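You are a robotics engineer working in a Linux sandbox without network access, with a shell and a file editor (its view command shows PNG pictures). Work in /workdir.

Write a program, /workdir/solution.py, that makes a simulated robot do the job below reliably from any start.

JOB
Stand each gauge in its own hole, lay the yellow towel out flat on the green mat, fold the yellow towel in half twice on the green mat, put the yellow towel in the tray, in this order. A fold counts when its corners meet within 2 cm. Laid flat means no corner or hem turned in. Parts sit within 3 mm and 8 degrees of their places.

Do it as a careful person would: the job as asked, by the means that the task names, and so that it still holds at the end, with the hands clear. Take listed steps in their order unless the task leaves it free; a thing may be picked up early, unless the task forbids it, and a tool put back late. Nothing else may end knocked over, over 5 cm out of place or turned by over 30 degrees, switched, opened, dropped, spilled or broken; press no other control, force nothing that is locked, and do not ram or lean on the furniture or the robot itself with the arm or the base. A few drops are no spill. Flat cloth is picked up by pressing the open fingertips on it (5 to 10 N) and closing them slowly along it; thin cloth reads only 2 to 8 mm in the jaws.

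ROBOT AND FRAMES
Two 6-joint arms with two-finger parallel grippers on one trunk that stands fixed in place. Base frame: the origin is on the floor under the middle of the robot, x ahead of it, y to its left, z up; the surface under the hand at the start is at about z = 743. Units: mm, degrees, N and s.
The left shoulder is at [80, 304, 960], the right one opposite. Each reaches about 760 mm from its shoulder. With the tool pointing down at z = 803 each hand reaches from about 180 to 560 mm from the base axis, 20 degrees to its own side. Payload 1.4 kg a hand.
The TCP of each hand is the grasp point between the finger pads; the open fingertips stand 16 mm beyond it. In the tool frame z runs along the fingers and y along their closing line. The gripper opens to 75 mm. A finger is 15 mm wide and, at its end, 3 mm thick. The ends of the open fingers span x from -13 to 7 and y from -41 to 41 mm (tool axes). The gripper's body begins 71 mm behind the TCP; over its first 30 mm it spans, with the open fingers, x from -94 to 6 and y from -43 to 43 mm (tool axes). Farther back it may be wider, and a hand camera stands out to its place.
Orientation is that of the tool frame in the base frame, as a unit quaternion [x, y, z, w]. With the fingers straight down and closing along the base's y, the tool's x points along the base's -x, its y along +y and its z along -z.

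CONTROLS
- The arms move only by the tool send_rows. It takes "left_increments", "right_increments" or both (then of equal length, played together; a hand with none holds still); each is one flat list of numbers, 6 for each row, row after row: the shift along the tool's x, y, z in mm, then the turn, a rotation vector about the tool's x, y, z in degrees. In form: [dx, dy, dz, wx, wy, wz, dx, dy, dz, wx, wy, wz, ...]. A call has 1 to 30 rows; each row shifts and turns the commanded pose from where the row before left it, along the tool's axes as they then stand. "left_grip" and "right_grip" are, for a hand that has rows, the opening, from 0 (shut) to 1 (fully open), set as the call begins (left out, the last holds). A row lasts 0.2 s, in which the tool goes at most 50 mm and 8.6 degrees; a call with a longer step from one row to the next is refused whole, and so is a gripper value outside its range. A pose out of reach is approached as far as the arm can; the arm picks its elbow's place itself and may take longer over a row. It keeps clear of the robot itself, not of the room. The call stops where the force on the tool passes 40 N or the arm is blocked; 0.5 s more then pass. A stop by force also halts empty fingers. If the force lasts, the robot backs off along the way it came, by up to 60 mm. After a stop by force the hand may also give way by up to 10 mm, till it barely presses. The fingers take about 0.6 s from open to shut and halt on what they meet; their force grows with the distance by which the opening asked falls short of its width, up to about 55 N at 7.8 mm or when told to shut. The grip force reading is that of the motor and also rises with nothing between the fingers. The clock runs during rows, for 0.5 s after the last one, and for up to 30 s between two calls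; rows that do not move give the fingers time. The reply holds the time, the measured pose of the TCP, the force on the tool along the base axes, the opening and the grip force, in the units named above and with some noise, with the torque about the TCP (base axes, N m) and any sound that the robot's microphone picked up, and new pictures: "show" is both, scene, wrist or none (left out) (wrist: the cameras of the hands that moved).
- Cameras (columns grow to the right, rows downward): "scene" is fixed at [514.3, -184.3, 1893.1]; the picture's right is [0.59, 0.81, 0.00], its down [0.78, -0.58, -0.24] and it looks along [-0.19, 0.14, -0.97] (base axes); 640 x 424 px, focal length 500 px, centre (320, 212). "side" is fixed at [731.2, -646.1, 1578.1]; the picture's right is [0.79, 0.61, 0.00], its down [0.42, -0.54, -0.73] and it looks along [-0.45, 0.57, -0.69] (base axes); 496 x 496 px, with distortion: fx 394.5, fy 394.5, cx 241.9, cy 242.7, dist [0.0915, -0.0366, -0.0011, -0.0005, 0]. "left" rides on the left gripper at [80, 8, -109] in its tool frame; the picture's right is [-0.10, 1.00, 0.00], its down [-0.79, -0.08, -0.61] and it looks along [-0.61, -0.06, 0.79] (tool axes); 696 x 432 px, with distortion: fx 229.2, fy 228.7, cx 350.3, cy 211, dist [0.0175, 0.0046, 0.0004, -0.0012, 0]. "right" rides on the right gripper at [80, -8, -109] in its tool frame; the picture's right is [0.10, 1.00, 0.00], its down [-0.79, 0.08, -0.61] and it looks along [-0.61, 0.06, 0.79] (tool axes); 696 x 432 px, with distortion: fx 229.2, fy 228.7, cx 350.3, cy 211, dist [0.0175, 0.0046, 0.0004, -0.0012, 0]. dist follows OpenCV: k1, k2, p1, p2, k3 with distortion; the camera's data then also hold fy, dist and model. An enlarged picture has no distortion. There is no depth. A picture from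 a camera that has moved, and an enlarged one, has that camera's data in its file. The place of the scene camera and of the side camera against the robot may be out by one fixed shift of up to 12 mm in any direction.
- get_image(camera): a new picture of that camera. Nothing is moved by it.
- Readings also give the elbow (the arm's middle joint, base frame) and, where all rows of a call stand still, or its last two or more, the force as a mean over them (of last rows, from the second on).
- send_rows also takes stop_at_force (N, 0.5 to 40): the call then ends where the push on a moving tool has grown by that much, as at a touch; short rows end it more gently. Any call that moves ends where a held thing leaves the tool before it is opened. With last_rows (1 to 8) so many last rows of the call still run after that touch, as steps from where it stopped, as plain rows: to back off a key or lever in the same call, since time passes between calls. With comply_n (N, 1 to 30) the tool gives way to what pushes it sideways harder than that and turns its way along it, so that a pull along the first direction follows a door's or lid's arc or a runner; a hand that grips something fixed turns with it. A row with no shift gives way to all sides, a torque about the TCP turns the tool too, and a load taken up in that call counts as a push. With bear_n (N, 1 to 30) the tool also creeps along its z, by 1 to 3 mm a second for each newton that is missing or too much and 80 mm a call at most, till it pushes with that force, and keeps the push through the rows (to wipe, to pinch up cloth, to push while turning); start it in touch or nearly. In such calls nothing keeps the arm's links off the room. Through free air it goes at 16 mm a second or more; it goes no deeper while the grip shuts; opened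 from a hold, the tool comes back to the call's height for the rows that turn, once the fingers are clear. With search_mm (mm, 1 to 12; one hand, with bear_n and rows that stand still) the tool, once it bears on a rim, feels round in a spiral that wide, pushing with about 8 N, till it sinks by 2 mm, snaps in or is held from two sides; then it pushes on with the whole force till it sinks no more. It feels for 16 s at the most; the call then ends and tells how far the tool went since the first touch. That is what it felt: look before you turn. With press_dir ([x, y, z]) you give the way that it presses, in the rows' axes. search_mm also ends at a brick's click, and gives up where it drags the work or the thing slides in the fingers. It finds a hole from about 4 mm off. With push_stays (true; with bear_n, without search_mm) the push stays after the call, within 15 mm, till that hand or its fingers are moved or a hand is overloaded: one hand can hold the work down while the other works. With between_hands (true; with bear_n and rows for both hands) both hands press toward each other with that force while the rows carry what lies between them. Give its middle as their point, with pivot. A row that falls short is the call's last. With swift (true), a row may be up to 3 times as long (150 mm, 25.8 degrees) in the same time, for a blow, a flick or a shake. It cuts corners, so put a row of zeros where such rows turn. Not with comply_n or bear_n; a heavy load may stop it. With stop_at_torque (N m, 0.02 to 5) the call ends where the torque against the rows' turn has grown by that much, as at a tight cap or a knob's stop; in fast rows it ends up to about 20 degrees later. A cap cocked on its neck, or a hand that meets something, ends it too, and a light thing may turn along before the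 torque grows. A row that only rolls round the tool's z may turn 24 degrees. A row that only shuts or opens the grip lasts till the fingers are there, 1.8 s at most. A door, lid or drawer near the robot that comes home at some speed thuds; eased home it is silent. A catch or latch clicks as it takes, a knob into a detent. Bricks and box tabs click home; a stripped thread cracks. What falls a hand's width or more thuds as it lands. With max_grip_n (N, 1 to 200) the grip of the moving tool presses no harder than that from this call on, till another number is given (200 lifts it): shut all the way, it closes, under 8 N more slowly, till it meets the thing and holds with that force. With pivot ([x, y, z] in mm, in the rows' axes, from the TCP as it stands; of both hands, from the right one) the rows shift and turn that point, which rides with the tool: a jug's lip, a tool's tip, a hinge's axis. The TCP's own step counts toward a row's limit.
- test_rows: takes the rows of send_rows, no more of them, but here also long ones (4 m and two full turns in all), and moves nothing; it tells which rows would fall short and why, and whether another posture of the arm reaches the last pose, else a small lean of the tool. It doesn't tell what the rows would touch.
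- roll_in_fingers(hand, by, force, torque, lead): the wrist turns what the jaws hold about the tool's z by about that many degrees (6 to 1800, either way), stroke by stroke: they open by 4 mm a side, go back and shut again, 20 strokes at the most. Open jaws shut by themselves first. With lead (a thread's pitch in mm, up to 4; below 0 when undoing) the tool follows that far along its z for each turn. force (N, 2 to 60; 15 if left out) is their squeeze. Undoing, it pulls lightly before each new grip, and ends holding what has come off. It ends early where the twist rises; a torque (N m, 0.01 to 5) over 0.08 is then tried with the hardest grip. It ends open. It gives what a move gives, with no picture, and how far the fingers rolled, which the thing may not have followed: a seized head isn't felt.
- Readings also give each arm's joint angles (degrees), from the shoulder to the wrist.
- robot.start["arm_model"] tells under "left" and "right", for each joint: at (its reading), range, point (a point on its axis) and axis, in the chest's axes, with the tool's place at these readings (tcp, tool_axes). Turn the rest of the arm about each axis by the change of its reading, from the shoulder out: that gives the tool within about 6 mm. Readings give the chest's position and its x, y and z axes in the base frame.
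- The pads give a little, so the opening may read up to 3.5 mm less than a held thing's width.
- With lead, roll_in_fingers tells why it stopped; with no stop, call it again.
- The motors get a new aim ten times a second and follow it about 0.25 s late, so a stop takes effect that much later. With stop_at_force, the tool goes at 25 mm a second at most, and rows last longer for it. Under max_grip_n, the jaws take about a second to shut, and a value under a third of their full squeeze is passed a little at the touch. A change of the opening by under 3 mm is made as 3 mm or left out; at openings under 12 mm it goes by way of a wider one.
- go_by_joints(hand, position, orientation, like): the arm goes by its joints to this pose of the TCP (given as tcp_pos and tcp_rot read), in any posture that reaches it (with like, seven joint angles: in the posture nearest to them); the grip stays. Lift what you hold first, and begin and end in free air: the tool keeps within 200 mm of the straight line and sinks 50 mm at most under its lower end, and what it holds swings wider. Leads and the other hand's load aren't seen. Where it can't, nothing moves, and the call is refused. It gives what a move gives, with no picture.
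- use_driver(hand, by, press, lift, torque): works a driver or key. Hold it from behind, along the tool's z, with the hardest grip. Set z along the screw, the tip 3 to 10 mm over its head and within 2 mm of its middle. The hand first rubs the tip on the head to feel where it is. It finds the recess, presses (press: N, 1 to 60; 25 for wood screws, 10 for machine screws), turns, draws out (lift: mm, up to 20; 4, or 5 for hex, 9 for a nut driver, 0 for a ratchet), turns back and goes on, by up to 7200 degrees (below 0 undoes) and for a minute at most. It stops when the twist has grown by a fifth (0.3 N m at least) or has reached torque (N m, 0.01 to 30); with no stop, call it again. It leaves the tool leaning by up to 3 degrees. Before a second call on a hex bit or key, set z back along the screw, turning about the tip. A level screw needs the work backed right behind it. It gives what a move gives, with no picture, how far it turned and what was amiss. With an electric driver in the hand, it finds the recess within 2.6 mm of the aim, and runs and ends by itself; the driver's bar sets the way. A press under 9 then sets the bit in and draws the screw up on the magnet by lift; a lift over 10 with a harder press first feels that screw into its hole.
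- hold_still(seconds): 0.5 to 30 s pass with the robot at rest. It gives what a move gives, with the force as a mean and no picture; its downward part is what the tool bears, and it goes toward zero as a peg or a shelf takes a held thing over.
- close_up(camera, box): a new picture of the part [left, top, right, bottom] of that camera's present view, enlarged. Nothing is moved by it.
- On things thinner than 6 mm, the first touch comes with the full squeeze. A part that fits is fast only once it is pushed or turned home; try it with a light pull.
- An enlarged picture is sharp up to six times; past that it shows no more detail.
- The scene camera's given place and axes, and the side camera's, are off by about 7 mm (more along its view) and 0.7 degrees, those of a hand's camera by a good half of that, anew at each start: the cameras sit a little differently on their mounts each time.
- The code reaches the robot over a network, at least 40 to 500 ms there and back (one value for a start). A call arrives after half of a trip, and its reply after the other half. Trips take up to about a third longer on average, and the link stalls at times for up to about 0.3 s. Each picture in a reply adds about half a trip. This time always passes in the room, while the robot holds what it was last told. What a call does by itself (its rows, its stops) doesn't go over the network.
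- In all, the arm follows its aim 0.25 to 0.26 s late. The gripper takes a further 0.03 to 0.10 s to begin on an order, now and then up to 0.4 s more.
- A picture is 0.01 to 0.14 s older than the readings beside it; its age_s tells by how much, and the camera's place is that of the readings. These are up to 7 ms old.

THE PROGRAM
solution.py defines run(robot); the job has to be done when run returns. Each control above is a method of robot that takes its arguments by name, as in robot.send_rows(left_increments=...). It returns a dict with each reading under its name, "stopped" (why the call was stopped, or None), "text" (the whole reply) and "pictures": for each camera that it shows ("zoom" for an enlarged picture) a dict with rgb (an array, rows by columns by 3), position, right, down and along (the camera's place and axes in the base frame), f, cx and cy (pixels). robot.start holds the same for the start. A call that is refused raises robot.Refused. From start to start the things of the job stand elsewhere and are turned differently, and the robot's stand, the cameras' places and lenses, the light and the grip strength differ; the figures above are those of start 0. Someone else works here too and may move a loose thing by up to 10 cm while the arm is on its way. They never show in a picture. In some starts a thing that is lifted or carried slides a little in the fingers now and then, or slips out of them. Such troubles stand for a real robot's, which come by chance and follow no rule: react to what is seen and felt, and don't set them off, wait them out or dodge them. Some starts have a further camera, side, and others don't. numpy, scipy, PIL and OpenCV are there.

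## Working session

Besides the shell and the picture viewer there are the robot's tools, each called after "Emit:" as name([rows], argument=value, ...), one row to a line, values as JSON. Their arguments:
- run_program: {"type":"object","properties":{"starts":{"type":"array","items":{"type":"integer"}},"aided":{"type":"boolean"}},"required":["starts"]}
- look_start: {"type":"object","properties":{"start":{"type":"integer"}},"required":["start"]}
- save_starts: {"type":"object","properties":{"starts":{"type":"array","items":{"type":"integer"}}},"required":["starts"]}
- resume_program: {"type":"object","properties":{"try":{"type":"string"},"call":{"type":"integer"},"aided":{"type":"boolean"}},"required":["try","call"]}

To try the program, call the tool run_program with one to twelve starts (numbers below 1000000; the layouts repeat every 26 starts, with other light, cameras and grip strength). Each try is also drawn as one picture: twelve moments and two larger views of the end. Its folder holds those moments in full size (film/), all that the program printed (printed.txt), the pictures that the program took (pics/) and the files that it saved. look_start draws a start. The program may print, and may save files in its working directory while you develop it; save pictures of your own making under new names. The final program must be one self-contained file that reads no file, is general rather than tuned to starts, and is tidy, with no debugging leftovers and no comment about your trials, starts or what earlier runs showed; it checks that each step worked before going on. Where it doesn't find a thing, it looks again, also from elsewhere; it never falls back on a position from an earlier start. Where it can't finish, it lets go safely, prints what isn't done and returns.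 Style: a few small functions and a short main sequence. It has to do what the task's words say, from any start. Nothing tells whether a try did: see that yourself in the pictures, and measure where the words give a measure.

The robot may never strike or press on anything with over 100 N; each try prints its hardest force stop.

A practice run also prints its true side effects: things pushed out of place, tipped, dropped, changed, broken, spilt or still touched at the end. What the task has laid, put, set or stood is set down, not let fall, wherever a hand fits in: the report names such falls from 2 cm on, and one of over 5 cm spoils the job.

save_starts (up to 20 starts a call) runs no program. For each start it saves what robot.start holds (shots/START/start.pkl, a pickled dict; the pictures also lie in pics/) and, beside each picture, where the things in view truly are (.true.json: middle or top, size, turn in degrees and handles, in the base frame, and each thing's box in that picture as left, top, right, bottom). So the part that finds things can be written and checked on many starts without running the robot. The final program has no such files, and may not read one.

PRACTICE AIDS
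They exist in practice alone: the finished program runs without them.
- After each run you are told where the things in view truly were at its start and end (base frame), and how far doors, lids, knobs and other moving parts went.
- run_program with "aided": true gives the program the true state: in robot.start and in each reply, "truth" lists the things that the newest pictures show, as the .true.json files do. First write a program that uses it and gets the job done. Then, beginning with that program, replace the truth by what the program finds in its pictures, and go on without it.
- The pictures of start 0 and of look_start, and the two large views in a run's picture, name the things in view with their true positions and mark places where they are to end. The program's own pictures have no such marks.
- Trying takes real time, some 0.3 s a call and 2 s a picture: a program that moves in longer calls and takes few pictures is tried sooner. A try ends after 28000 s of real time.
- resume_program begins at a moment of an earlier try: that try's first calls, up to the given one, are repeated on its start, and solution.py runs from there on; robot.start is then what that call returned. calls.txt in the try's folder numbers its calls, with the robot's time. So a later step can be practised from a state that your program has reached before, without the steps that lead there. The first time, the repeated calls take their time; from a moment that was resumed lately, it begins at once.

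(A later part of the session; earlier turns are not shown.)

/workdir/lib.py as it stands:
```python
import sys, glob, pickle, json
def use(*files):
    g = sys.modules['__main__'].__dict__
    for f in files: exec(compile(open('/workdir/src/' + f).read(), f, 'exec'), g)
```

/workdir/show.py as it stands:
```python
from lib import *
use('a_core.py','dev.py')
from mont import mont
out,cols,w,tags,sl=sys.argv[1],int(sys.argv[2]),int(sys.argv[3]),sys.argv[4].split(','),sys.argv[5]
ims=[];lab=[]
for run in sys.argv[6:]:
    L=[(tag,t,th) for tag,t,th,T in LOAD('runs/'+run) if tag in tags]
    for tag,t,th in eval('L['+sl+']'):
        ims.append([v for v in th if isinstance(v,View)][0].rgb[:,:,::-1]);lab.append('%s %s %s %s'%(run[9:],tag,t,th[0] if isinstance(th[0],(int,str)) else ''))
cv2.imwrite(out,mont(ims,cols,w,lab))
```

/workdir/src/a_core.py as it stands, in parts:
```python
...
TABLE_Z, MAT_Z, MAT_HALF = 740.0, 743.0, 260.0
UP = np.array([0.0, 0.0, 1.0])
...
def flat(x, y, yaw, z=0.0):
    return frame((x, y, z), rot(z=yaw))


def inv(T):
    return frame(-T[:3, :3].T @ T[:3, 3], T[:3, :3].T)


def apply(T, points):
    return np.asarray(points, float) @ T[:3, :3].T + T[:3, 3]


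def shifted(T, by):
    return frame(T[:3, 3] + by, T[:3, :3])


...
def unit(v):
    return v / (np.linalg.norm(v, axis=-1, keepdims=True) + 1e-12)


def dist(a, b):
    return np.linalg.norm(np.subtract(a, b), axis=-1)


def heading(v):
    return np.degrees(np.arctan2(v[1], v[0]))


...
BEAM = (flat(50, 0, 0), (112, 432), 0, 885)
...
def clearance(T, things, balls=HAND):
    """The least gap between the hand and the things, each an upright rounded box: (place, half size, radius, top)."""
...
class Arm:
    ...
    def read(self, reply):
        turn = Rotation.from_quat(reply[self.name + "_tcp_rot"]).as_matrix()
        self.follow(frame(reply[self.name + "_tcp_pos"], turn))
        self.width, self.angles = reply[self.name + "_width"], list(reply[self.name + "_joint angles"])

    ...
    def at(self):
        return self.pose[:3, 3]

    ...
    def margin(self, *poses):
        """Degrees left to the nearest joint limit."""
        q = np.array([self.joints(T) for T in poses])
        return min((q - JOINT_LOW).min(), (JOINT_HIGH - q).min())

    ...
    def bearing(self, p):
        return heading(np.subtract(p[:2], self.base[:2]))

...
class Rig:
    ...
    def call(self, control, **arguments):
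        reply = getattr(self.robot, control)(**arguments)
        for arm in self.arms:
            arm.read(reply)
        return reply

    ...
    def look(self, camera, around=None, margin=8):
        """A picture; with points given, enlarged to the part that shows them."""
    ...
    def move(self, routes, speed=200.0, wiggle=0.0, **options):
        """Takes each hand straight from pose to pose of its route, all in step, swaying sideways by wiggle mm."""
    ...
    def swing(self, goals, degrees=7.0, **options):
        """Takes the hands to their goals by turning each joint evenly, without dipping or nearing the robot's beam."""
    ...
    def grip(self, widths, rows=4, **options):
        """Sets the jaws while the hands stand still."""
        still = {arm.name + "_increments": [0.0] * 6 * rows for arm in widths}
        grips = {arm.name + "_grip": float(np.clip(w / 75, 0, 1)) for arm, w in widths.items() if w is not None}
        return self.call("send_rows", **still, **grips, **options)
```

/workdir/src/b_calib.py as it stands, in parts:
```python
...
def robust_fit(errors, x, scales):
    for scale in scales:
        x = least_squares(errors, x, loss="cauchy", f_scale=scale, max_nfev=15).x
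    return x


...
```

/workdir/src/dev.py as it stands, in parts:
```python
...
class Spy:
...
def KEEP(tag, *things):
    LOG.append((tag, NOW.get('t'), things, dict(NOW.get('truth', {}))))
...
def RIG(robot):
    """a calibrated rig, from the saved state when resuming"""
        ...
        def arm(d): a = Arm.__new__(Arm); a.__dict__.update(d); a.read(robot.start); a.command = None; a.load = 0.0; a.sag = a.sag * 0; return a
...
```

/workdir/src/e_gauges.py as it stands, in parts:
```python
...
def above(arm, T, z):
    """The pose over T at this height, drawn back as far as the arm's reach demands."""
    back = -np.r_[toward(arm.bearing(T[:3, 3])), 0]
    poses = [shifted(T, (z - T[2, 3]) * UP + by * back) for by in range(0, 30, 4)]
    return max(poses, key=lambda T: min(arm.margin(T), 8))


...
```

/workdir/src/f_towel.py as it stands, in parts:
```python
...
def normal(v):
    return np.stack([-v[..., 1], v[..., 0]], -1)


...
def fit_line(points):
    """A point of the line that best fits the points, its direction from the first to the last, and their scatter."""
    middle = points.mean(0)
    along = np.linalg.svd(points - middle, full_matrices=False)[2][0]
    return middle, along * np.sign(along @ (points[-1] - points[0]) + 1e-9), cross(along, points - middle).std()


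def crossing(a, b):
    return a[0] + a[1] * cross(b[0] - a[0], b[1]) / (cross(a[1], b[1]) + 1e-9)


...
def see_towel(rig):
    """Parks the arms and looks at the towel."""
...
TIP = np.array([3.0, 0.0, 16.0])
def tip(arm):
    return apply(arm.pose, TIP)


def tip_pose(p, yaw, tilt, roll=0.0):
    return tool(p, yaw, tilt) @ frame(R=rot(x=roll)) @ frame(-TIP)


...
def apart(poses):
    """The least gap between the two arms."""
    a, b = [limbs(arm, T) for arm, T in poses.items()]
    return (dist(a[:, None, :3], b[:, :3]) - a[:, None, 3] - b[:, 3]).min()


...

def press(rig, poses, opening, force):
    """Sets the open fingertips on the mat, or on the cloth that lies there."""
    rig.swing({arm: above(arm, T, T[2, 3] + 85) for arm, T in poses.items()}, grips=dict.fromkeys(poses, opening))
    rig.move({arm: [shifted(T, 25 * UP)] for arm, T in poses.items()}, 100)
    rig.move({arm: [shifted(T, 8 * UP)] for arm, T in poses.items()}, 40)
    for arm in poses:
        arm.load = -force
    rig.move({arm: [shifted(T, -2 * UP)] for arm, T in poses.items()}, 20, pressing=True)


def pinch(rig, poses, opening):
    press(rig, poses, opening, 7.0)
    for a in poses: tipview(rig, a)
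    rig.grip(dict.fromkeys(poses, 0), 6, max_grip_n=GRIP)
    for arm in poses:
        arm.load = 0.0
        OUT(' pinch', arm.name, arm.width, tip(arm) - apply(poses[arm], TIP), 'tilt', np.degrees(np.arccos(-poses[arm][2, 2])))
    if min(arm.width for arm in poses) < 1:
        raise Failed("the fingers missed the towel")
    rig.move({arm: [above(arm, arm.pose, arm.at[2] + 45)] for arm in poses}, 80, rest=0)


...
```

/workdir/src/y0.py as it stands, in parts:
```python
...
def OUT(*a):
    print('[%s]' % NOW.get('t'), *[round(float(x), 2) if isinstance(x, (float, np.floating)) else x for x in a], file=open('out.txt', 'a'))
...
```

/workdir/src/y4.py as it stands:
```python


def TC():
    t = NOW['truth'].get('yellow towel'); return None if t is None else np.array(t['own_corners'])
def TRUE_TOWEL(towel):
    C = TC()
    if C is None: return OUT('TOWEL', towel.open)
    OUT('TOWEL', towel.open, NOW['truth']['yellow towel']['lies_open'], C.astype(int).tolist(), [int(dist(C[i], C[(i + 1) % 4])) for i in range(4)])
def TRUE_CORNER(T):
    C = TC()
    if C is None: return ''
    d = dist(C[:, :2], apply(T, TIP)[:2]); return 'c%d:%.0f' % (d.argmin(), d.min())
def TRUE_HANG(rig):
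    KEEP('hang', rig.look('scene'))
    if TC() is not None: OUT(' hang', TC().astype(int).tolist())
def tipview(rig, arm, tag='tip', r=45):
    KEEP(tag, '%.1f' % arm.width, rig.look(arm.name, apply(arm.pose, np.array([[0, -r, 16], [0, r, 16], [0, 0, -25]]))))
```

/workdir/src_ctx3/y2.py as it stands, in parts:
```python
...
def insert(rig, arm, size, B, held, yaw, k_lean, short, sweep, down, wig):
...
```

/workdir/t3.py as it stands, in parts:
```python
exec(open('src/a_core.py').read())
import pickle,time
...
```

Emit:
resume_program(try="034_start0", call=83, aided=true)

```text
start 0: the program ran to its end; ended at 219 s after 32 calls; force stops 0; side effects: none; picture: runs/040_start0/film.png
truly, at the start (base frame, mm): oak block middle [548.0, 361.0, 755.0], turned 20.0 degrees; sixteen millimetre gauge middle [419.0, 350.0, 771.0], turned -100.0 degrees; twenty millimetre gauge middle [217.0, 445.0, 771.0], turned -179.0 degrees; twenty-four millimetre gauge middle [217.0, 301.0, 771.0], turned 148.0 degrees; twenty-eight millimetre gauge middle [251.0, 512.0, 771.0], turned 42.0 degrees; thirty-two millimetre gauge middle [412.0, 299.0, 771.0], turned -82.0 degrees; thirty-six millimetre gauge middle [451.0, 498.0, 771.0], turned 126.0 degrees; forty millimetre gauge middle [282.0, 368.0, 771.0], turned -151.0 degrees; yellow towel middle [333.0, -134.0, 763.0], its own corners [[322.0, -191.0, 744.0], [372.0, -224.0, 790.0], [435.0, -115.0, 744.0], [260.0, -10.0, 744.0]], 29% lying open; green mat top [455.0, 0.0, 743.0], turned -90.0 degrees; tray top [370.0, -385.0, 744.0], turned -90.0 degrees
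truly, at the end (base frame, mm): oak block middle [548.0, 361.0, 755.0], turned 20.0 degrees; sixteen millimetre gauge middle [419.0, 350.0, 771.0], turned -100.0 degrees; twenty millimetre gauge middle [217.0, 445.0, 771.0], turned -179.0 degrees; twenty-four millimetre gauge middle [217.0, 301.0, 771.0], turned 148.0 degrees; twenty-eight millimetre gauge middle [251.0, 512.0, 771.0], turned 42.0 degrees; thirty-two millimetre gauge middle [412.0, 299.0, 771.0], turned -82.0 degrees; thirty-six millimetre gauge middle [451.0, 498.0, 771.0], turned 126.0 degrees; forty millimetre gauge middle [282.0, 368.0, 771.0], turned -151.0 degrees; yellow towel middle [432.0, -27.0, 745.0], its own corners [[323.0, 103.0, 744.0], [352.0, -171.0, 745.0], [368.0, -181.0, 750.0], [343.0, 78.0, 747.0]], 52% lying open; green mat top [455.0, 0.0, 743.0], turned -90.0 degrees; tray top [370.0, -385.0, 744.0], turned -90.0 degrees; tray middle [370.0, -385.0, 755.0], turned -90.0 degrees
real 89 cpu 2
```

```bash
cd /workdir && cat runs/040_start0/out.txt; python3 show.py v/a.png 4 400 towel,hang,tip 1: 040_start0
```

```text
[5 168s] TOWEL 1.05 1.0 [[253, 115, 744], [254, -159, 744], [648, -155, 744], [646, 118, 744]] [274, 394, 273, 393]
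[5 168s] quad [[255, -160], [651, -156], [650, 121], [249, 116]]
[10 183s]  touched [(array([-1.1,  0.3,  1.6]), array([ 0.2,  0.1, -0.1])), (array([-1.2,  0.3,  0.5]), array([0.2, 0.1, 0. ]))]
[11 186s]  pressed [(array([-1.4,  1.2,  0.1]), array([ 0.1,  0.3, -0.2]), [-8.2, 3.7, 12.9]), (array([-2.4, -0.4, -0.9]), array([ 0.6, -0.1, -0.4]), [-9.2, -3.4, 10.5])]
[23 196s]  pinched [(2.3, array([-1.8,  1.8,  5.4]), array([ 0.2,  0.3, -0.1])), (2.6, array([-0.3,  0.4,  4.8]), array([ 0.1,  0.1, -0.1]))] [[276, 115, 744], [279, -161, 744], [612, -168, 744], [627, 105, 744]]
[25 202s]  hang [[277, 108, 766], [250, -156, 764], [261, -172, 787], [268, 95, 770]]
[26 207s]  laid [array([-3.2, -1.7,  3. ]), array([-2.2,  0.1,  1.7])]
[32 219s] TOWEL 0.53 0.52 [[323, 103, 744], [352, -171, 745], [368, -181, 750], [343, 78, 747]] [275, 19, 260, 32]
[32 219s] quad [[353, -184], [548, -153], [514, 126], [316, 103]] [(32, [-20, 25, -3]), (19, [-16, 10, -5])]
```

View /workdir/v/a.png

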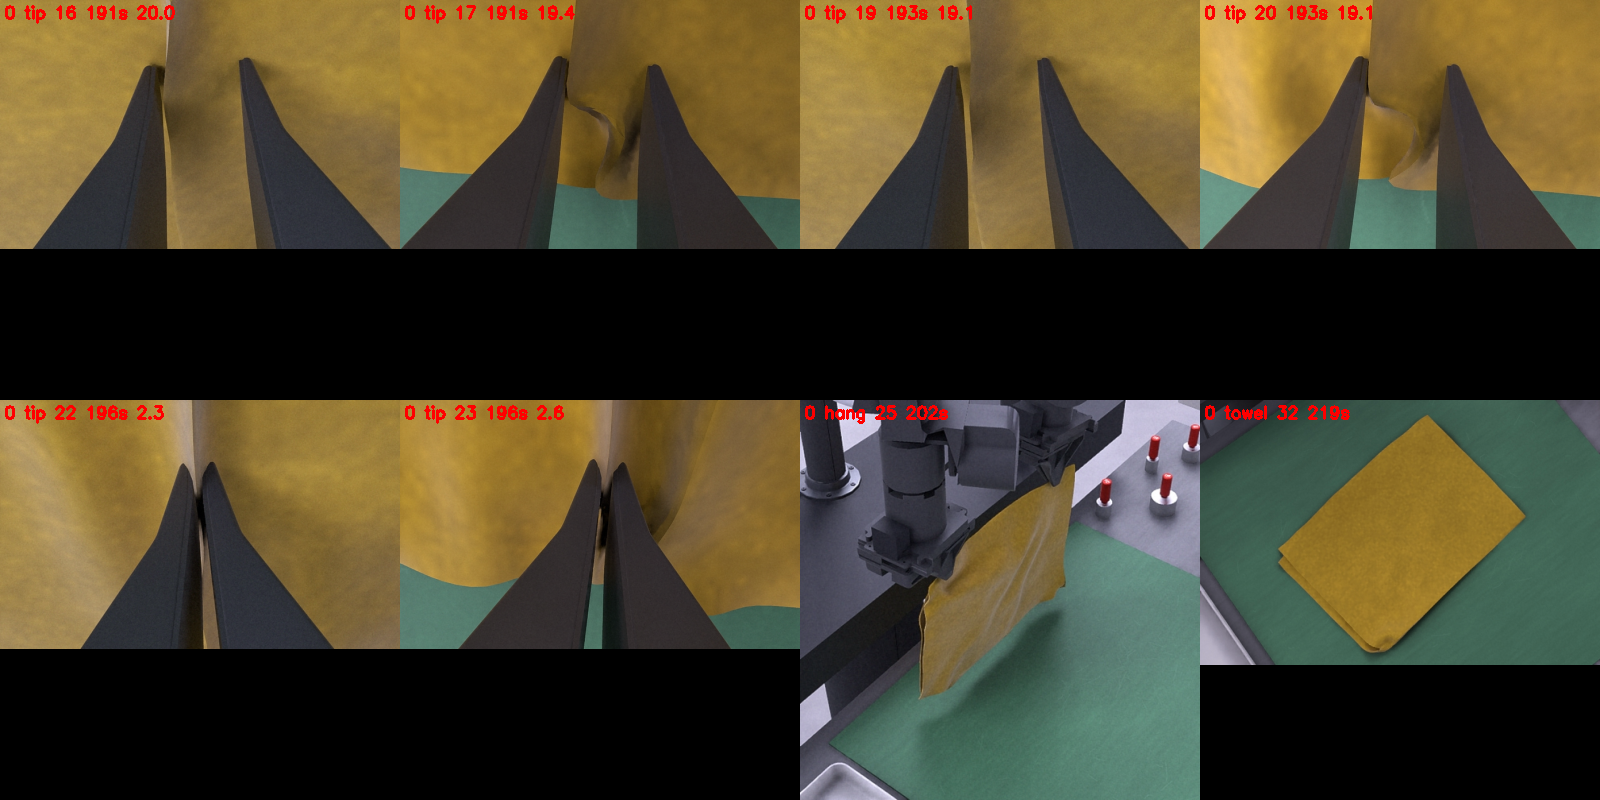

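```bash
cd /workdir && cat > src/w4.py <<'E'

LONG, SHORT = 396.0, 276.0


class Sheet:
    """The rectangle of a given size that best fits the towel's outline, and how the outline's corners differ from it."""

    def __init__(self, towel, size):
        def outside(x):
            points = np.abs(apply(inv(flat(*x)), np.c_[towel.rim[::3], towel.rim[::3, 0] * 0])[:, :2]) - half
            return points.max(1)

        half = np.divide(size, 2)
        middle, sides, angle = cv2.minAreaRect(towel.rim.astype(np.float32))
        angle = (angle + 90 * ((sides[0] > sides[1]) != (size[0] > size[1])) + 90) % 180 - 90
        x = robust_fit(lambda x: outside(x) * np.where(outside(x) > 0, 2, 1), np.r_[middle, angle], (10, 4))
        self.place, self.off = flat(*x), outside(x)
        signs = np.array([(-1, -1), (1, -1), (1, 1), (-1, 1)])
        self.corners = x[:2] + signs * half @ self.place[:2, :2].T
        self.outward = unit(signs @ self.place[:2, :2].T)
        ends = (towel.rim @ self.outward.T).argmax(0)
        self.tips = towel.rim[ends]
        self.blunt = np.array([self.bluntness(np.roll(towel.rim, -end, axis=0)) for end in ends])
        self.short = self.corners - self.tips

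    @staticmethod
    def bluntness(rim):
        return dist(crossing(fit_line(rim[22:70]), fit_line(rim[-22:-70:-1])), rim).min()


def reach_poses(rig, arm, stops, yaws, roll=0.0):
    """For each yaw, the tilt at which the fingertips reach the stops best: its worth, and the poses."""
    def option(yaw, tilt):
        poses = [tip_pose(p, yaw, tilt, roll) for p in stops]
        return min(arm.margin(*poses) - 2, min(clearance(T, rig.things) for T in poses) - 8, 6) - tilt / 10, poses

    return [max((option(yaw, tilt) for tilt in range(0, 60, 5)), key=first) for yaw in yaws]


def first(option):
    return option[0]


def slide(rig, a, b, force=4.0):
    """Presses a fingertip on the cloth at a and slides it to b."""
    options = [(worth - dist(a, arm.base[:2]) / 50, arm, poses) for arm in rig.arms for worth, poses in
               reach_poses(rig, arm, [np.r_[p, MAT_Z] for p in (a, b)], arm.bearing(a) + np.array([0, 45, -45, 90, -90]))]
    worth, arm, (A, B) = max(options, key=first)
    press(rig, {arm: A}, 10, force)
    B, lag = shifted(B, np.r_[tip(arm)[:2] - a, -2]), np.r_[min(dist(a, b), 12) * unit(b - a), 0]
    for k in range(3):
        rig.move({arm: [shifted(B, lag)]}, 60, pressing=True)
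        left = (apply(B, TIP) - tip(arm)) * (1, 1, 0)
        if left[:2] @ unit(b - a) < 3: break
        lag = lag + left
    OUT(' slide', arm.name, b - a, k, left, tip(arm)[2], lag)
    arm.load = 0.0
    rig.move({arm: [above(arm, arm.pose, arm.at[2] + 50)]}, 100, rest=0)


def smooth(rig, rounds=8):
    for _ in range(rounds):
        towel = see_towel(rig); sheet = Sheet(towel, (LONG, SHORT))
        OUT(' sheet', heading(sheet.place[:, 0]), sheet.short.astype(int).tolist(), sheet.blunt, sheet.off.min(), sheet.off.max())
        faults = np.maximum(dist(sheet.short, 0) / 9, sheet.blunt / 5)
        k = faults.argmax()
        if faults[k] < 1: return sheet
        out, end = sheet.outward[k], sheet.tips[k]
        if sheet.blunt[k] > 5:
            slide(rig, end - 45 * out, end - (60 + 2 * sheet.blunt[k]) * out)
        else:
            slide(rig, end - 22 * out, sheet.corners[k] - 20 * out)
E
cat > src/z6.py <<'E'

def main(robot):
    rig = RIG(robot); rig.things = [BEAM]; L, R = rig.arms
    smooth(rig)
E
./build.sh a_core.py b_calib.py c_plan.py d_see.py e_gauges.py f_towel.py dev.py y0.py y4.py w4.py z6.py; rm v/a.png; ls -la state/6.pkl; sed -n 96,99p runs/027_start6/calls.txt
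```

```text
-rw-r--r-- 1 agent agent 3360846 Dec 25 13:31 state/6.pkl
96 195.4 s send_rows
97 202.1 s send_rows
98 202.4 s close_up
99 209.3 s send_rows
```

Emit:
resume_program(try="027_start6", call=98, aided=true)

```text
start 6: the program ran to its end; ended at 400 s after 81 calls; force stops 0; side effects: none; picture: runs/041_start6/film.png
truly, at the start (base frame, mm): oak block middle [615.0, 263.0, 755.0], turned -90.0 degrees; sixteen millimetre gauge middle [431.0, 281.0, 771.0], turned 95.0 degrees; twenty millimetre gauge middle [317.0, 196.0, 771.0], turned -107.0 degrees; twenty-four millimetre gauge middle [493.0, 272.0, 771.0], turned -29.0 degrees; twenty-eight millimetre gauge middle [437.0, 342.0, 771.0], turned 105.0 degrees; thirty-two millimetre gauge middle [457.0, 448.0, 771.0], turned -61.0 degrees; thirty-six millimetre gauge middle [323.0, 372.0, 771.0], turned 26.0 degrees; forty millimetre gauge middle [342.0, 262.0, 771.0], turned -32.0 degrees; yellow towel middle [394.0, -228.0, 760.0], its own corners [[396.0, -276.0, 744.0], [481.0, -288.0, 772.0], [519.0, -178.0, 744.0], [282.0, -127.0, 744.0]], 32% lying open; green mat top [505.0, -100.0, 743.0], turned -90.0 degrees; tray top [420.0, -485.0, 744.0], turned -90.0 degrees
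truly, at the end (base frame, mm): oak block middle [615.0, 263.0, 755.0], turned -90.0 degrees; sixteen millimetre gauge middle [431.0, 281.0, 771.0], turned 95.0 degrees; twenty millimetre gauge middle [317.0, 196.0, 771.0], turned -107.0 degrees; twenty-four millimetre gauge middle [493.0, 272.0, 771.0], turned -29.0 degrees; twenty-eight millimetre gauge middle [437.0, 342.0, 771.0], turned 105.0 degrees; thirty-two millimetre gauge middle [457.0, 448.0, 771.0], turned -61.0 degrees; thirty-six millimetre gauge middle [323.0, 372.0, 771.0], turned 26.0 degrees; forty millimetre gauge middle [342.0, 262.0, 771.0], turned -32.0 degrees; yellow towel middle [464.0, -51.0, 748.0], its own corners [[301.0, 113.0, 744.0], [574.0, 119.0, 744.0], [590.0, -240.0, 750.0], [426.0, -160.0, 757.0]], 72% lying open; green mat top [505.0, -100.0, 743.0], turned -90.0 degrees; tray top [420.0, -485.0, 744.0], turned -90.0 degrees; tray middle [420.0, -485.0, 755.0], turned -90.0 degrees
real 221 cpu 3
```

```bash
cd /workdir && cat runs/041_start6/out.txt; python3 show.py v/a.png 4 400 towel,hang,tip : 041_start6
```

```text
[5 207s] TOWEL 0.98 0.98 [[307, 117, 744], [569, 101, 744], [568, -272, 753], [307, -266, 757]] [262, 373, 261, 383]
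[5 207s]  sheet 89.25 [[0, -6], [4, 16], [-6, 1], [-5, -13]] [ 5.  16.6  5.6 15. ] -14.31 3.32
[10 224s]  slide left [-34.5 -33.7] 0 [-1.  -1.3 -0. ] 743.99 [-8.6 -8.4  0. ]
[14 232s] TOWEL 0.93 0.92 [[307, 117, 744], [527, 77, 744], [568, -272, 753], [307, -266, 757]] [223, 351, 261, 383]
[14 232s]  sheet 89.08 [[0, -7], [41, 41], [-5, 1], [-6, -12]] [ 4.9  4.6  5.  14.3] -41.1 2.98
[20 251s]  slide left [43.2 43. ] 1 [-1.7 -0.  -0. ] 741.31 [10.2 11.2  0. ]
[24 260s] TOWEL 1.01 1.0 [[303, 117, 744], [574, 119, 744], [572, -268, 752], [308, -263, 757]] [271, 387, 264, 380]
[24 260s]  sheet 89.81 [[1, -5], [1, 2], [-2, 3], [-2, -13]] [ 5.3  8.2  5.2 15.1] -8.59 3.37
[30 277s]  slide right [32.  31.8] 1 [-2.4 -3.9 -0. ] 742.95 [17.9 11.2  0. ]
[34 283s] TOWEL 0.92 0.91 [[303, 117, 744], [574, 119, 744], [572, -271, 747], [341, -235, 757]] [271, 390, 234, 354]
[34 283s]  sheet 90.28 [[5, 0], [2, 4], [-2, 4], [-33, -40]] [ 8.7  8.5  5.1 11.9] -36.72 3.79
[40 300s]  slide right [27.3 27.5] 1 [-1.1 -2.9 -0. ] 742.67 [16.6  9.3  0. ]
[44 306s] TOWEL 0.86 0.85 [[303, 117, 744], [574, 119, 744], [572, -270, 747], [357, -214, 757]] [271, 389, 222, 335]
[44 306s]  sheet 90.26 [[5, -1], [1, 4], [-1, 4], [-50, -61]] [ 9.8  8.2  4.8 12.1] -56.61 2.94
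[50 324s]  slide right [27.6 27.9] 1 [-1.1 -0.5 -0. ] 742.68 [15.5 10.3  0. ]
[54 330s] TOWEL 0.82 0.81 [[303, 117, 744], [574, 119, 744], [571, -271, 746], [383, -191, 756]] [271, 390, 204, 318]
[54 330s]  sheet 90.27 [[6, -1], [2, 4], [-1, 4], [-76, -85]] [7.3 8.5 4.9 5.1] -81.33 2.68
[60 347s]  slide right [17.8 17.9] 1 [-3.5 -2.8 -0. ] 742.68 [15.2 12.4  0. ]
[64 354s] TOWEL 0.77 0.78 [[302, 116, 744], [574, 119, 744], [565, -270, 748], [404, -176, 757]] [272, 389, 186, 309]
[64 354s]  sheet -89.6 [[0, 5], [-95, -100], [12, -1], [2, 5]] [5.1 5.6 9.7 8.4] -97.56 2.18
[70 372s]  slide right [18.4 18.7] 1 [-3.4 -2.9 -0. ] 742.67 [15.7 12.8  0. ]
[74 379s] TOWEL 0.71 0.72 [[301, 113, 744], [574, 119, 744], [556, -266, 749], [427, -160, 756]] [273, 385, 167, 300]
[74 379s]  sheet -89.18 [[0, 6], [-189, -30], [24, -5], [2, 5]] [5.1 8.5 9.7 8. ] -115.5 1.89
[80 398s]  slide right [22.3 23. ] 1 [-7.5 -3.7 -0. ] 742.13 [13.9 15.   0. ]
```

View /workdir/v/a.png

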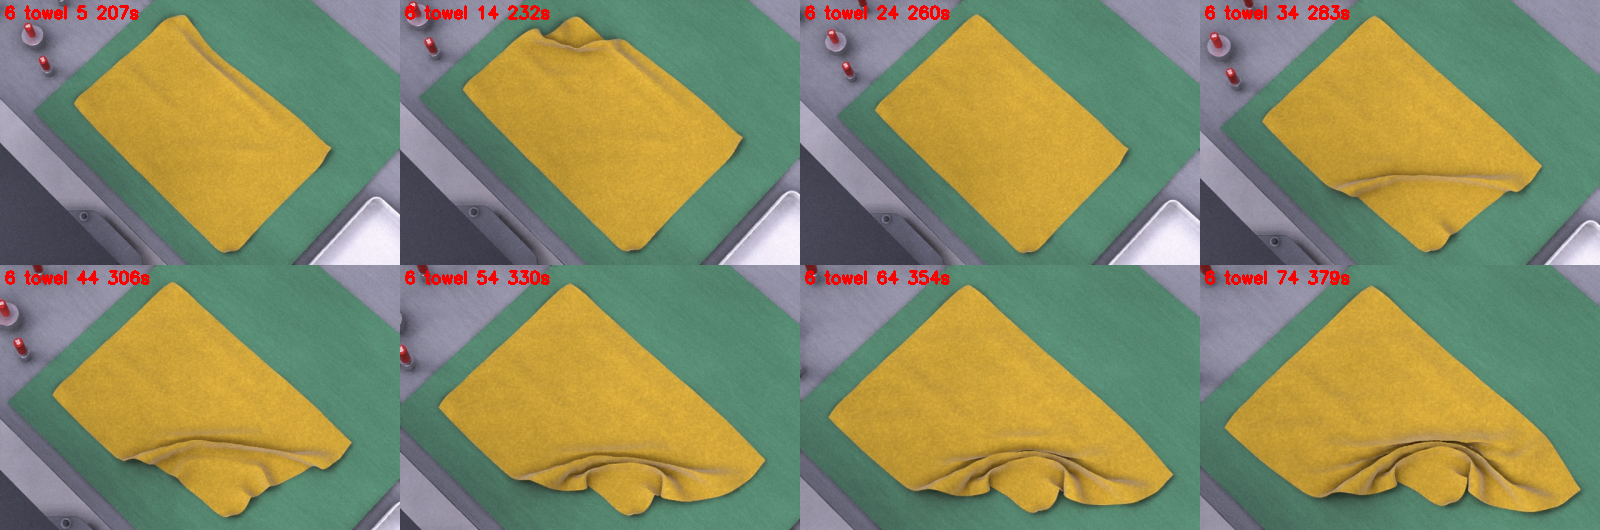

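```bash
cd /workdir; cat > src/w5.py <<'E'


def side_look(rig, p, hang):
    KEEP('hang', rig.look('side' if 'side' in rig.fixed else 'scene', np.array([np.r_[p + d, z] for d in ((-150, -150), (150, 150)) for z in (743, 743 + hang)])))


def MEET(pairs):
    C = TC(); return [(int(dist(C[i], C[j])), (C[i] - C[j]).astype(int).tolist()) for i, j in pairs]


def close_softly(rig, poses, opening):
    for w in np.linspace(opening, 16, 4)[1:]: rig.grip(dict.fromkeys(poses, w), 1)
    for arm in poses: arm.load = 0.0
    rig.move({arm: [shifted(T, 1 * UP)] for arm, T in poses.items()}, 30, pressing=True, rest=1)
    rig.grip(dict.fromkeys(poses, 0), 5, max_grip_n=GRIP)


def carry_over(rig, hems, way, length, opening=44, gap=6, low=12, sweep=50, views=True):
    """hems: points on the edge; way: where the edge goes; length: how far."""
    taken = opening - gap
    options = {}
    for arm, p in hems.items():
        stops = [np.r_[p + (opening / 2 - gap + s) * way, MAT_Z + z] for s, z in ((0, 0), (0, 40), (length / 2, length * 0.35), (length, 10))]
        options[arm] = [(worth - abs(turn) / 10, poses) for w in (1, -1) for turn in (0, 15, -15, 30, -30) for worth, poses in reach_poses(rig, arm, stops, [heading(way) + 90 * w + turn], 3 * w)]
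    best = max(product(*options.values()), key=lambda both: sum(map(first, both)) + (min(apart({a: o[1][0] for a, o in zip(hems, both)}) - 20, 0) if len(both) > 1 else 0))
    poses = {arm: o[1][0] for arm, o in zip(hems, best)}
    OUT(' worth', [(o[0], heading(-o[1][0][:, 0]), np.degrees(np.arccos(-o[1][0][2, 2]))) for o in best])
    press(rig, poses, opening, 7.0)
    exits = {arm: tip(arm)[:2] + opening / 2 * way for arm in poses}
    close_softly(rig, poses, opening)
    OUT(' pinched', [(a.width, tip(a) - apply(T, TIP)) for a, T in poses.items()], TC().astype(int).tolist())
    start = opening / 2; radius = length / 2 - taken
    def go(points, speed, **k): rig.move({arm: [shifted(T, np.r_[s * way, z]) for s, z in points] for arm, T in poses.items()}, speed, **k)
    arc = [(start + radius * (1 - np.cos(t)) + 4 * t / np.pi, max(0.8 * radius * np.sin(t), low)) for t in np.radians(np.linspace(20, 180, 12))]
    go(arc, 100)
    OUT(' laid', [tip(a) for a in poses], TC().astype(int).tolist())
    for a in poses: tipview(rig, a, r=70)
    rig.grip(dict.fromkeys(poses, 24), 2)
    go([(arc[-1][0] + sweep, low), (arc[-1][0] + sweep + 10, 70)], 60, rest=0)
E
cat > src/z6.py <<'E'

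GRIP = 20
def main(robot):
    rig = RIG(robot); rig.things = [BEAM]; L, R = rig.arms
    towel = see_towel(rig); sheet = Sheet(towel, (LONG, SHORT)); Q = sheet.corners[np.argsort(heading((sheet.corners - towel.middle).T))]
    d = unit(Q[2] - Q[1])
    carry_over(rig, {L: Q[2] - 45 * d, R: Q[1] + 45 * d}, normal(d), SHORT)
    towel = see_towel(rig); OUT(MEET([(0, 1), (3, 2)]))
    sheet = Sheet(towel, (LONG, SHORT / 2)); Q = sheet.corners[np.argsort(heading((sheet.corners - towel.middle).T))]
    carry_over(rig, {R: (Q[2] + Q[3]) / 2}, unit(Q[1] - Q[2]), LONG)
    towel = see_towel(rig); OUT(MEET([(0, 1), (3, 2), (0, 3), (1, 2), (0, 2), (1, 3)]))
E
./build.sh a_core.py b_calib.py c_plan.py d_see.py e_gauges.py f_towel.py dev.py y0.py y4.py w4.py w5.py z6.py; rm v/a.png; sed -n 121,123p runs/041_start6/calls.txt
```

```text
121 259.9 s close_up
122 260.4 s close_up
123 264.7 s send_rows
```

Emit:
resume_program(try="041_start6", call=122, aided=true)

```text
start 6: the program ran to its end; ended at 280 s after 10 calls; force stops 1, the hardest at 40 N; side effects: shop towel is still touched; picture: runs/042_start6/film.png
truly, at the start (base frame, mm): oak block middle [615.0, 263.0, 755.0], turned -90.0 degrees; sixteen millimetre gauge middle [431.0, 281.0, 771.0], turned 95.0 degrees; twenty millimetre gauge middle [317.0, 196.0, 771.0], turned -107.0 degrees; twenty-four millimetre gauge middle [493.0, 272.0, 771.0], turned -29.0 degrees; twenty-eight millimetre gauge middle [437.0, 342.0, 771.0], turned 105.0 degrees; thirty-two millimetre gauge middle [457.0, 448.0, 771.0], turned -61.0 degrees; thirty-six millimetre gauge middle [323.0, 372.0, 771.0], turned 26.0 degrees; forty millimetre gauge middle [342.0, 262.0, 771.0], turned -32.0 degrees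; yellow towel middle [394.0, -228.0, 760.0], its own corners [[396.0, -276.0, 744.0], [481.0, -288.0, 772.0], [519.0, -178.0, 744.0], [282.0, -127.0, 744.0]], 32% lying open; green mat top [505.0, -100.0, 743.0], turned -90.0 degrees; tray top [420.0, -485.0, 744.0], turned -90.0 degrees
truly, at the end (base frame, mm): oak block middle [615.0, 263.0, 755.0], turned -90.0 degrees; sixteen millimetre gauge middle [431.0, 281.0, 771.0], turned 95.0 degrees; twenty millimetre gauge middle [317.0, 196.0, 771.0], turned -107.0 degrees; twenty-four millimetre gauge middle [493.0, 272.0, 771.0], turned -29.0 degrees; twenty-eight millimetre gauge middle [437.0, 342.0, 771.0], turned 105.0 degrees; thirty-two millimetre gauge middle [457.0, 448.0, 771.0], turned -61.0 degrees; thirty-six millimetre gauge middle [323.0, 372.0, 771.0], turned 26.0 degrees; forty millimetre gauge middle [342.0, 262.0, 771.0], turned -32.0 degrees; yellow towel middle [438.0, -77.0, 744.0], its own corners [[303.0, 117.0, 744.0], [574.0, 119.0, 744.0], [572.0, -268.0, 752.0], [308.0, -263.0, 757.0]], 100% lying open; green mat top [505.0, -100.0, 743.0], turned -90.0 degrees; tray top [420.0, -485.0, 744.0], turned -90.0 degrees; tray middle [420.0, -485.0, 755.0], turned -90.0 degrees
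[10 280s] STOPPED stopped in row 3 (right hand): the force on the tool passed its limit at 40 N (the readings are from after the stop); the commanded pose is now the measured one
CRASH Failed('stopped in row 3 (right hand): the force on the tool passed its limit at 40 N (the readings are from after the stop); the commanded pose is no [('press', 1362), ('move', 418), ('play', 391)]
real 15 cpu 1
```

```bash
cd /workdir && cat runs/042_start6/out.txt; python3 show.py v/a.png 3 450 towel,hang,tip 1: 042_start6
```

```text
[5 265s] TOWEL 1.01 1.0 [[303, 117, 744], [574, 119, 744], [572, -268, 752], [308, -263, 757]] [271, 387, 264, 380]
[5 265s]  worth [(2.5, np.float64(-90.18965790682127), np.float64(35.111984637680706)), (6.0, np.float64(-90.18965790682127), np.float64(3.0000000000000444))]Traceback (most recent call last):
  File "/workdir/show.py", line 10, in <module>
    cv2.imwrite(out,mont(ims,cols,w,lab))
                    ~~~~^^^^^^^^^^^^^^^^
  File "/workdir/mont.py", line 10, in mont
    H=max(a.shape[0] for a in out)
ValueError: max() iterable argument is empty
```

View /workdir/v/a.png

```text
The path /workdir/v/a.png does not exist. Please provide a valid path.
```

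```bash
cd /workdir && ls runs/042_start6; tail -4 runs/042_start6/calls.txt; cat > t44.py <<'E'
from lib import *
use('a_core.py','b_calib.py','dev.py')
for r in sys.argv[1:]:
    M=pickle.load(open('runs/%s/moves.pkl'%r,'rb'))
    for m in M[-4:]: print(m[0], m[1][-1], m[2]-m[1][-1], m[4])
E
python3 t44.py 042_start6; python3 - <<'E'
import pickle,sys
sys.path.insert(0,'/workdir')
d=pickle.load(open('/workdir/state/6.pkl','rb'))
for a in d['arms']: print(a['name'],a['base'],a['errors'].round(1))
E
grep -n "def room" -A14 src/e_gauges.py
```

```text
calls.txt
film
film.png
log.pkl
moves.pkl
out.txt
pics
printed.txt
solution.py
129 273.8 s send_rows
130 276.3 s send_rows
131 278.4 s send_rows
132 279.7 s send_rows
left [-17.8  68.3  43.5  57.2 -34.1 -70.4] [ 0.2  0.9  1.1  0.1  0.1 -0. ] [ -7.4   4.8 -13.5]
right [  2.7  64.5  50.1  66.4   0.4 -91.7] [-0.1  0.3 -0.1 -0.2  0.3 -0. ] [ 0.6 -0.2 -1.9]
left [-17.8  69.6  45.   54.5 -34.1 -70.4] [ 0.2 -0.1 -0.2 -0.3 -0.  -0. ] [3.1 1.1 1.7]
right [  2.7  65.8  51.5  63.7   0.4 -91.7] [-0.2  0.2 -0.4  0.3  0.1 -0.1] [ 0.2 -1.  -0.2]
left [ 60.  300.1 959.9] [ 0.2  0.2  0.1  2.1 -0.1 -0.5  9.3  0.2 -2.1  1.4  0.2  4.  -0.4  0.2
  0.2]
right [  60.  -299.9  959.9] [-0.1  0.   0.1  1.9 -0.3 -1.   7.6 -0.3 -1.5 -0.2  4.9 -4.7  0.  -0.2
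 -0.6]
186:def room(arm, T, things):
187-    """How easily the hand gets to this pose and up from it: 10 at best, and below 0 it doesn't."""
188-    spare = min(arm.margin(T, shifted(T, 35 * UP)) - 1, 10)
189-    if spare < 0:
190-        return spare - 15
191-    return min(spare, 2 * clearance(T, things) - 8, max(clearance(T, things[1:], SIGHT), 0) + 5)
192-
193-
194-def best_of(arm, poses, things, also=lambda T: T):
195-    """The easiest of these poses for the hand, with its worth."""
196-    worths = [min(room(arm, T, things), room(arm, also(T), things)) - np.abs(arm.joints(T)[4:]).sum() / 80 for T in poses]
197-    return max(worths), poses[int(np.argmax(worths))]
198-
199-
200-def grips_on(G, tilt):
```

```bash
cd /workdir && python3 - <<'E'
s=open('src/f_towel.py').read()
a=s.index('def press(');b=s.index('def pinch(')
s=s[:a]+'''def press(rig, poses, opening, force):
    """Sets the open fingertips on the mat, or on the cloth that lies there."""
    rig.swing({arm: above(arm, T, T[2, 3] + 85) for arm, T in poses.items()}, grips=dict.fromkeys(poses, opening), rest=1)
    rig.move({arm: [shifted(T, 20 * UP)] for arm, T in poses.items()}, 100, rest=1)
    rig.move({arm: [shifted(T, 8 * UP)] for arm, T in poses.items()}, 40, rest=1)
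    for load, depth in ((0.5, 0), (force / 2, 1), (force, 2)):
        for arm in poses:
            arm.load = -load
        rig.move({arm: [shifted(T, -depth * UP)] for arm, T in poses.items()}, 15, pressing=True, rest=0)


'''+s[b:]
open('src/f_towel.py','w').write(s)
E
./build.sh a_core.py b_calib.py c_plan.py d_see.py e_gauges.py f_towel.py dev.py y0.py y4.py w4.py w5.py z6.py
```

```text
(no output)
```

Emit:
resume_program(try="041_start6", call=122, aided=true)

```text
start 6: the program ran to its end; ended at 368 s after 48 calls; force stops 0; side effects: none; picture: runs/043_start6/film.png
truly, at the start (base frame, mm): oak block middle [615.0, 263.0, 755.0], turned -90.0 degrees; sixteen millimetre gauge middle [431.0, 281.0, 771.0], turned 95.0 degrees; twenty millimetre gauge middle [317.0, 196.0, 771.0], turned -107.0 degrees; twenty-four millimetre gauge middle [493.0, 272.0, 771.0], turned -29.0 degrees; twenty-eight millimetre gauge middle [437.0, 342.0, 771.0], turned 105.0 degrees; thirty-two millimetre gauge middle [457.0, 448.0, 771.0], turned -61.0 degrees; thirty-six millimetre gauge middle [323.0, 372.0, 771.0], turned 26.0 degrees; forty millimetre gauge middle [342.0, 262.0, 771.0], turned -32.0 degrees; yellow towel middle [394.0, -228.0, 760.0], its own corners [[396.0, -276.0, 744.0], [481.0, -288.0, 772.0], [519.0, -178.0, 744.0], [282.0, -127.0, 744.0]], 32% lying open; green mat top [505.0, -100.0, 743.0], turned -90.0 degrees; tray top [420.0, -485.0, 744.0], turned -90.0 degrees
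truly, at the end (base frame, mm): oak block middle [615.0, 263.0, 755.0], turned -90.0 degrees; sixteen millimetre gauge middle [431.0, 281.0, 771.0], turned 95.0 degrees; twenty millimetre gauge middle [317.0, 196.0, 771.0], turned -107.0 degrees; twenty-four millimetre gauge middle [493.0, 272.0, 771.0], turned -29.0 degrees; twenty-eight millimetre gauge middle [437.0, 342.0, 771.0], turned 105.0 degrees; thirty-two millimetre gauge middle [457.0, 448.0, 771.0], turned -61.0 degrees; thirty-six millimetre gauge middle [323.0, 372.0, 771.0], turned 26.0 degrees; forty millimetre gauge middle [342.0, 262.0, 771.0], turned -32.0 degrees; yellow towel middle [449.0, -65.0, 744.0], its own corners [[313.0, 129.0, 744.0], [581.0, 126.0, 744.0], [584.0, -255.0, 754.0], [320.0, -251.0, 757.0]], 96% lying open; green mat top [505.0, -100.0, 743.0], turned -90.0 degrees; tray top [420.0, -485.0, 744.0], turned -90.0 degrees; tray middle [420.0, -485.0, 755.0], turned -90.0 degrees
[14 290s] STOPPED stopped in row 1 (right hand): the held thing left the tool; the commanded pose is now the measured one
[35 341s] STOPPED stopped in row 1 (right hand): the held thing left the tool; the commanded pose is now the measured one
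real 119 cpu 2
```

```bash
cd /workdir && cat runs/043_start6/out.txt; python3 show.py v/a.png 3 450 towel,hang,tip 1: 043_start6
```

```text
[5 265s] TOWEL 1.01 1.0 [[303, 117, 744], [574, 119, 744], [572, -268, 752], [308, -263, 757]] [271, 387, 264, 380]
[5 265s]  worth [(2.5, np.float64(-90.18118770911565), np.float64(35.111984637680706)), (6.0, np.float64(-90.18118770911565), np.float64(3.0000000000000444))]
[16 298s]  pinched [(0.0, array([ 6.6, -8.3, 13.7])), (0.0, array([13.1,  0. , 36.8]))] [[309, 117, 744], [574, 99, 766], [579, -265, 756], [316, -264, 757]]
[17 305s] astray right [  4.9  21.7 131.8  27.5   0.5 -94. ] [-0.5 -4.7 -1.1  1.3  0.3 -0. ]
[17 305s]  laid [array([342.4,  67.9, 768. ]), array([ 352.5, -229.9,  779.8])] [[309, 117, 744], [582, 110, 744], [579, -265, 756], [316, -264, 757]]
[24 320s] astray left [66.8  2.3 96.2 74.  -0.  -1.4] [ 1.2  3.   1.4 -2.  -2.2 -1.1]
[26 320s] TOWEL 1.0 1.0 [[309, 117, 744], [582, 110, 744], [579, -265, 756], [316, -264, 757]] [273, 375, 263, 381]
[26 320s] [(273, [-273, 7, 0]), (263, [-263, 1, 1])]
[26 320s]  worth [(2.0, np.float64(-0.5093454049131338), np.float64(40.09348787165467))]
[38 347s]  pinched [(0.0, array([ 8.4,  8.5, 23.9]))] [[313, 129, 744], [581, 126, 744], [584, -255, 754], [320, -251, 757]]
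[40 355s] astray right [ 10.8  33.3 121.7 -16.   -9.8  -7.6] [ 1.2 -3.3  0.8 -5.2  2.3 -4.2]
[40 355s]  laid [array([ 533.4, -217.2,  788.3])] [[313, 129, 744], [581, 126, 744], [584, -255, 754], [320, -251, 757]]
[48 367s] TOWEL 1.0 0.96 [[313, 129, 744], [581, 126, 744], [584, -255, 754], [320, -251, 757]] [268, 381, 264, 380]
[48 367s] [(268, [-268, 3, 0]), (264, [-264, 4, 3]), (380, [-7, 380, -13]), (381, [-3, 381, -10]), (470, [-271, 384, -10]), (458, [261, 377, -13])]
```

View /workdir/v/a.png

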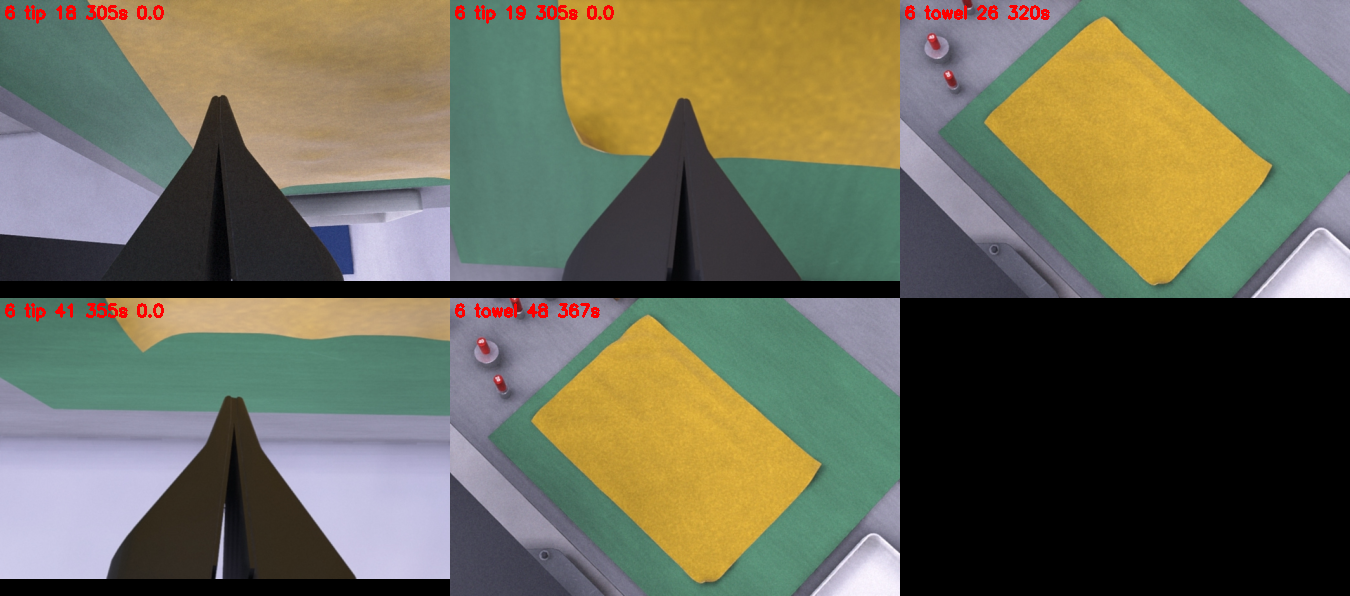

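```bash
cd /workdir && python3 - <<'E'
s=open('src/a_core.py').read()
s=s.replace('''        return self.call("send_rows", **still, **grips, **options)''','''        reply = self.call("send_rows", **still, **grips, **options)
        for arm in widths if reply["stopped"] else ():
            arm.command, arm.load, arm.sag = None, 0.0, np.zeros(6)
        return reply''')
open('src/a_core.py','w').write(s)
s=open('src/w5.py').read()
s=s.replace("    close_softly(rig, poses, opening)\n","    rig.grip(dict.fromkeys(poses, 0), 6, max_grip_n=GRIP)\n    for arm in poses: arm.load = 0.0\n")
s=s.replace("    go(arc, 100)\n","    go([(0, 15)] + arc, 100)\n")
open('src/w5.py','w').write(s)
E
./build.sh a_core.py b_calib.py c_plan.py d_see.py e_gauges.py f_towel.py dev.py y0.py y4.py w4.py w5.py z6.py; rm v/a.png
```

```text
(no output)
```

Emit:
resume_program(try="041_start6", call=122, aided=true)

```text
start 6: the program ran to its end; ended at 352 s after 37 calls; force stops 0; side effects: none; picture: runs/044_start6/film.png
truly, at the start (base frame, mm): oak block middle [615.0, 263.0, 755.0], turned -90.0 degrees; sixteen millimetre gauge middle [431.0, 281.0, 771.0], turned 95.0 degrees; twenty millimetre gauge middle [317.0, 196.0, 771.0], turned -107.0 degrees; twenty-four millimetre gauge middle [493.0, 272.0, 771.0], turned -29.0 degrees; twenty-eight millimetre gauge middle [437.0, 342.0, 771.0], turned 105.0 degrees; thirty-two millimetre gauge middle [457.0, 448.0, 771.0], turned -61.0 degrees; thirty-six millimetre gauge middle [323.0, 372.0, 771.0], turned 26.0 degrees; forty millimetre gauge middle [342.0, 262.0, 771.0], turned -32.0 degrees; yellow towel middle [394.0, -228.0, 760.0], its own corners [[396.0, -276.0, 744.0], [481.0, -288.0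, 772.0], [519.0, -178.0, 744.0], [282.0, -127.0, 744.0]], 32% lying open; green mat top [505.0, -100.0, 743.0], turned -90.0 degrees; tray top [420.0, -485.0, 744.0], turned -90.0 degrees
truly, at the end (base frame, mm): oak block middle [615.0, 263.0, 755.0], turned -90.0 degrees; sixteen millimetre gauge middle [431.0, 281.0, 771.0], turned 95.0 degrees; twenty millimetre gauge middle [317.0, 196.0, 771.0], turned -107.0 degrees; twenty-four millimetre gauge middle [493.0, 272.0, 771.0], turned -29.0 degrees; twenty-eight millimetre gauge middle [437.0, 342.0, 771.0], turned 105.0 degrees; thirty-two millimetre gauge middle [457.0, 448.0, 771.0], turned -61.0 degrees; thirty-six millimetre gauge middle [323.0, 372.0, 771.0], turned 26.0 degrees; forty millimetre gauge middle [342.0, 262.0, 771.0], turned -32.0 degrees; yellow towel middle [376.0, -188.0, 747.0], its own corners [[319.0, -293.0, 753.0], [315.0, -295.0, 744.0], [314.0, -264.0, 748.0], [312.0, -266.0, 747.0]], 27% lying open; green mat top [505.0, -100.0, 743.0], turned -90.0 degrees; tray top [420.0, -485.0, 744.0], turned -90.0 degrees; tray middle [420.0, -485.0, 755.0], turned -90.0 degrees
real 138 cpu 2
```

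```bash
cd /workdir && cat runs/044_start6/out.txt; python3 show.py v/a.png 3 450 towel,hang,tip 1: 044_start6
```

```text
[5 265s] TOWEL 1.01 1.0 [[303, 117, 744], [574, 119, 744], [572, -268, 752], [308, -263, 757]] [271, 387, 264, 380]
[5 265s]  worth [(2.5, np.float64(-90.18026380846707), np.float64(35.111984637680706)), (6.0, np.float64(-90.18026380846707), np.float64(3.0000000000000444))]
[12 286s]  pinched [(2.0, array([ 5.3, -2.1, -1.3])), (2.0, array([ 1.6,  0.9, -1.7]))] [[315, 119, 744], [567, 93, 774], [570, -267, 758], [319, -262, 757]]
[13 293s]  laid [array([337.3,  70.5, 757.7]), array([ 336. , -228.7,  757. ])] [[315, 119, 744], [340, 92, 787], [331, -272, 770], [319, -262, 758]]
[21 307s] TOWEL 0.5 0.52 [[315, 119, 744], [314, 109, 752], [319, -271, 760], [319, -263, 757]] [12, 380, 8, 382]
[21 307s] [(12, [1, 10, -8]), (8, [0, 8, -3])]
[21 307s]  worth [(4.5, np.float64(-0.09470466171649149), np.float64(15.29030413234108))]
[29 329s]  pinched [(6.5, array([-0.8, -6.6,  0.7]))] [[322, 122, 744], [321, 116, 756], [318, -264, 761], [318, -257, 757]]
[31 338s]  laid [array([ 379.8, -240.4,  757.7])] [[324, -220, 752], [325, -218, 765], [318, -262, 761], [318, -255, 757]]
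[37 351s] TOWEL 0.27 0.27 [[319, -293, 753], [315, -295, 744], [314, -264, 748], [312, -266, 747]] [10, 31, 3, 28]
[37 351s] [(10, [4, 2, 9]), (3, [-2, -2, -1]), (28, [7, -27, 6]), (31, [1, -31, -4]), (29, [5, -29, 5]), (29, [3, -29, -3])]
```

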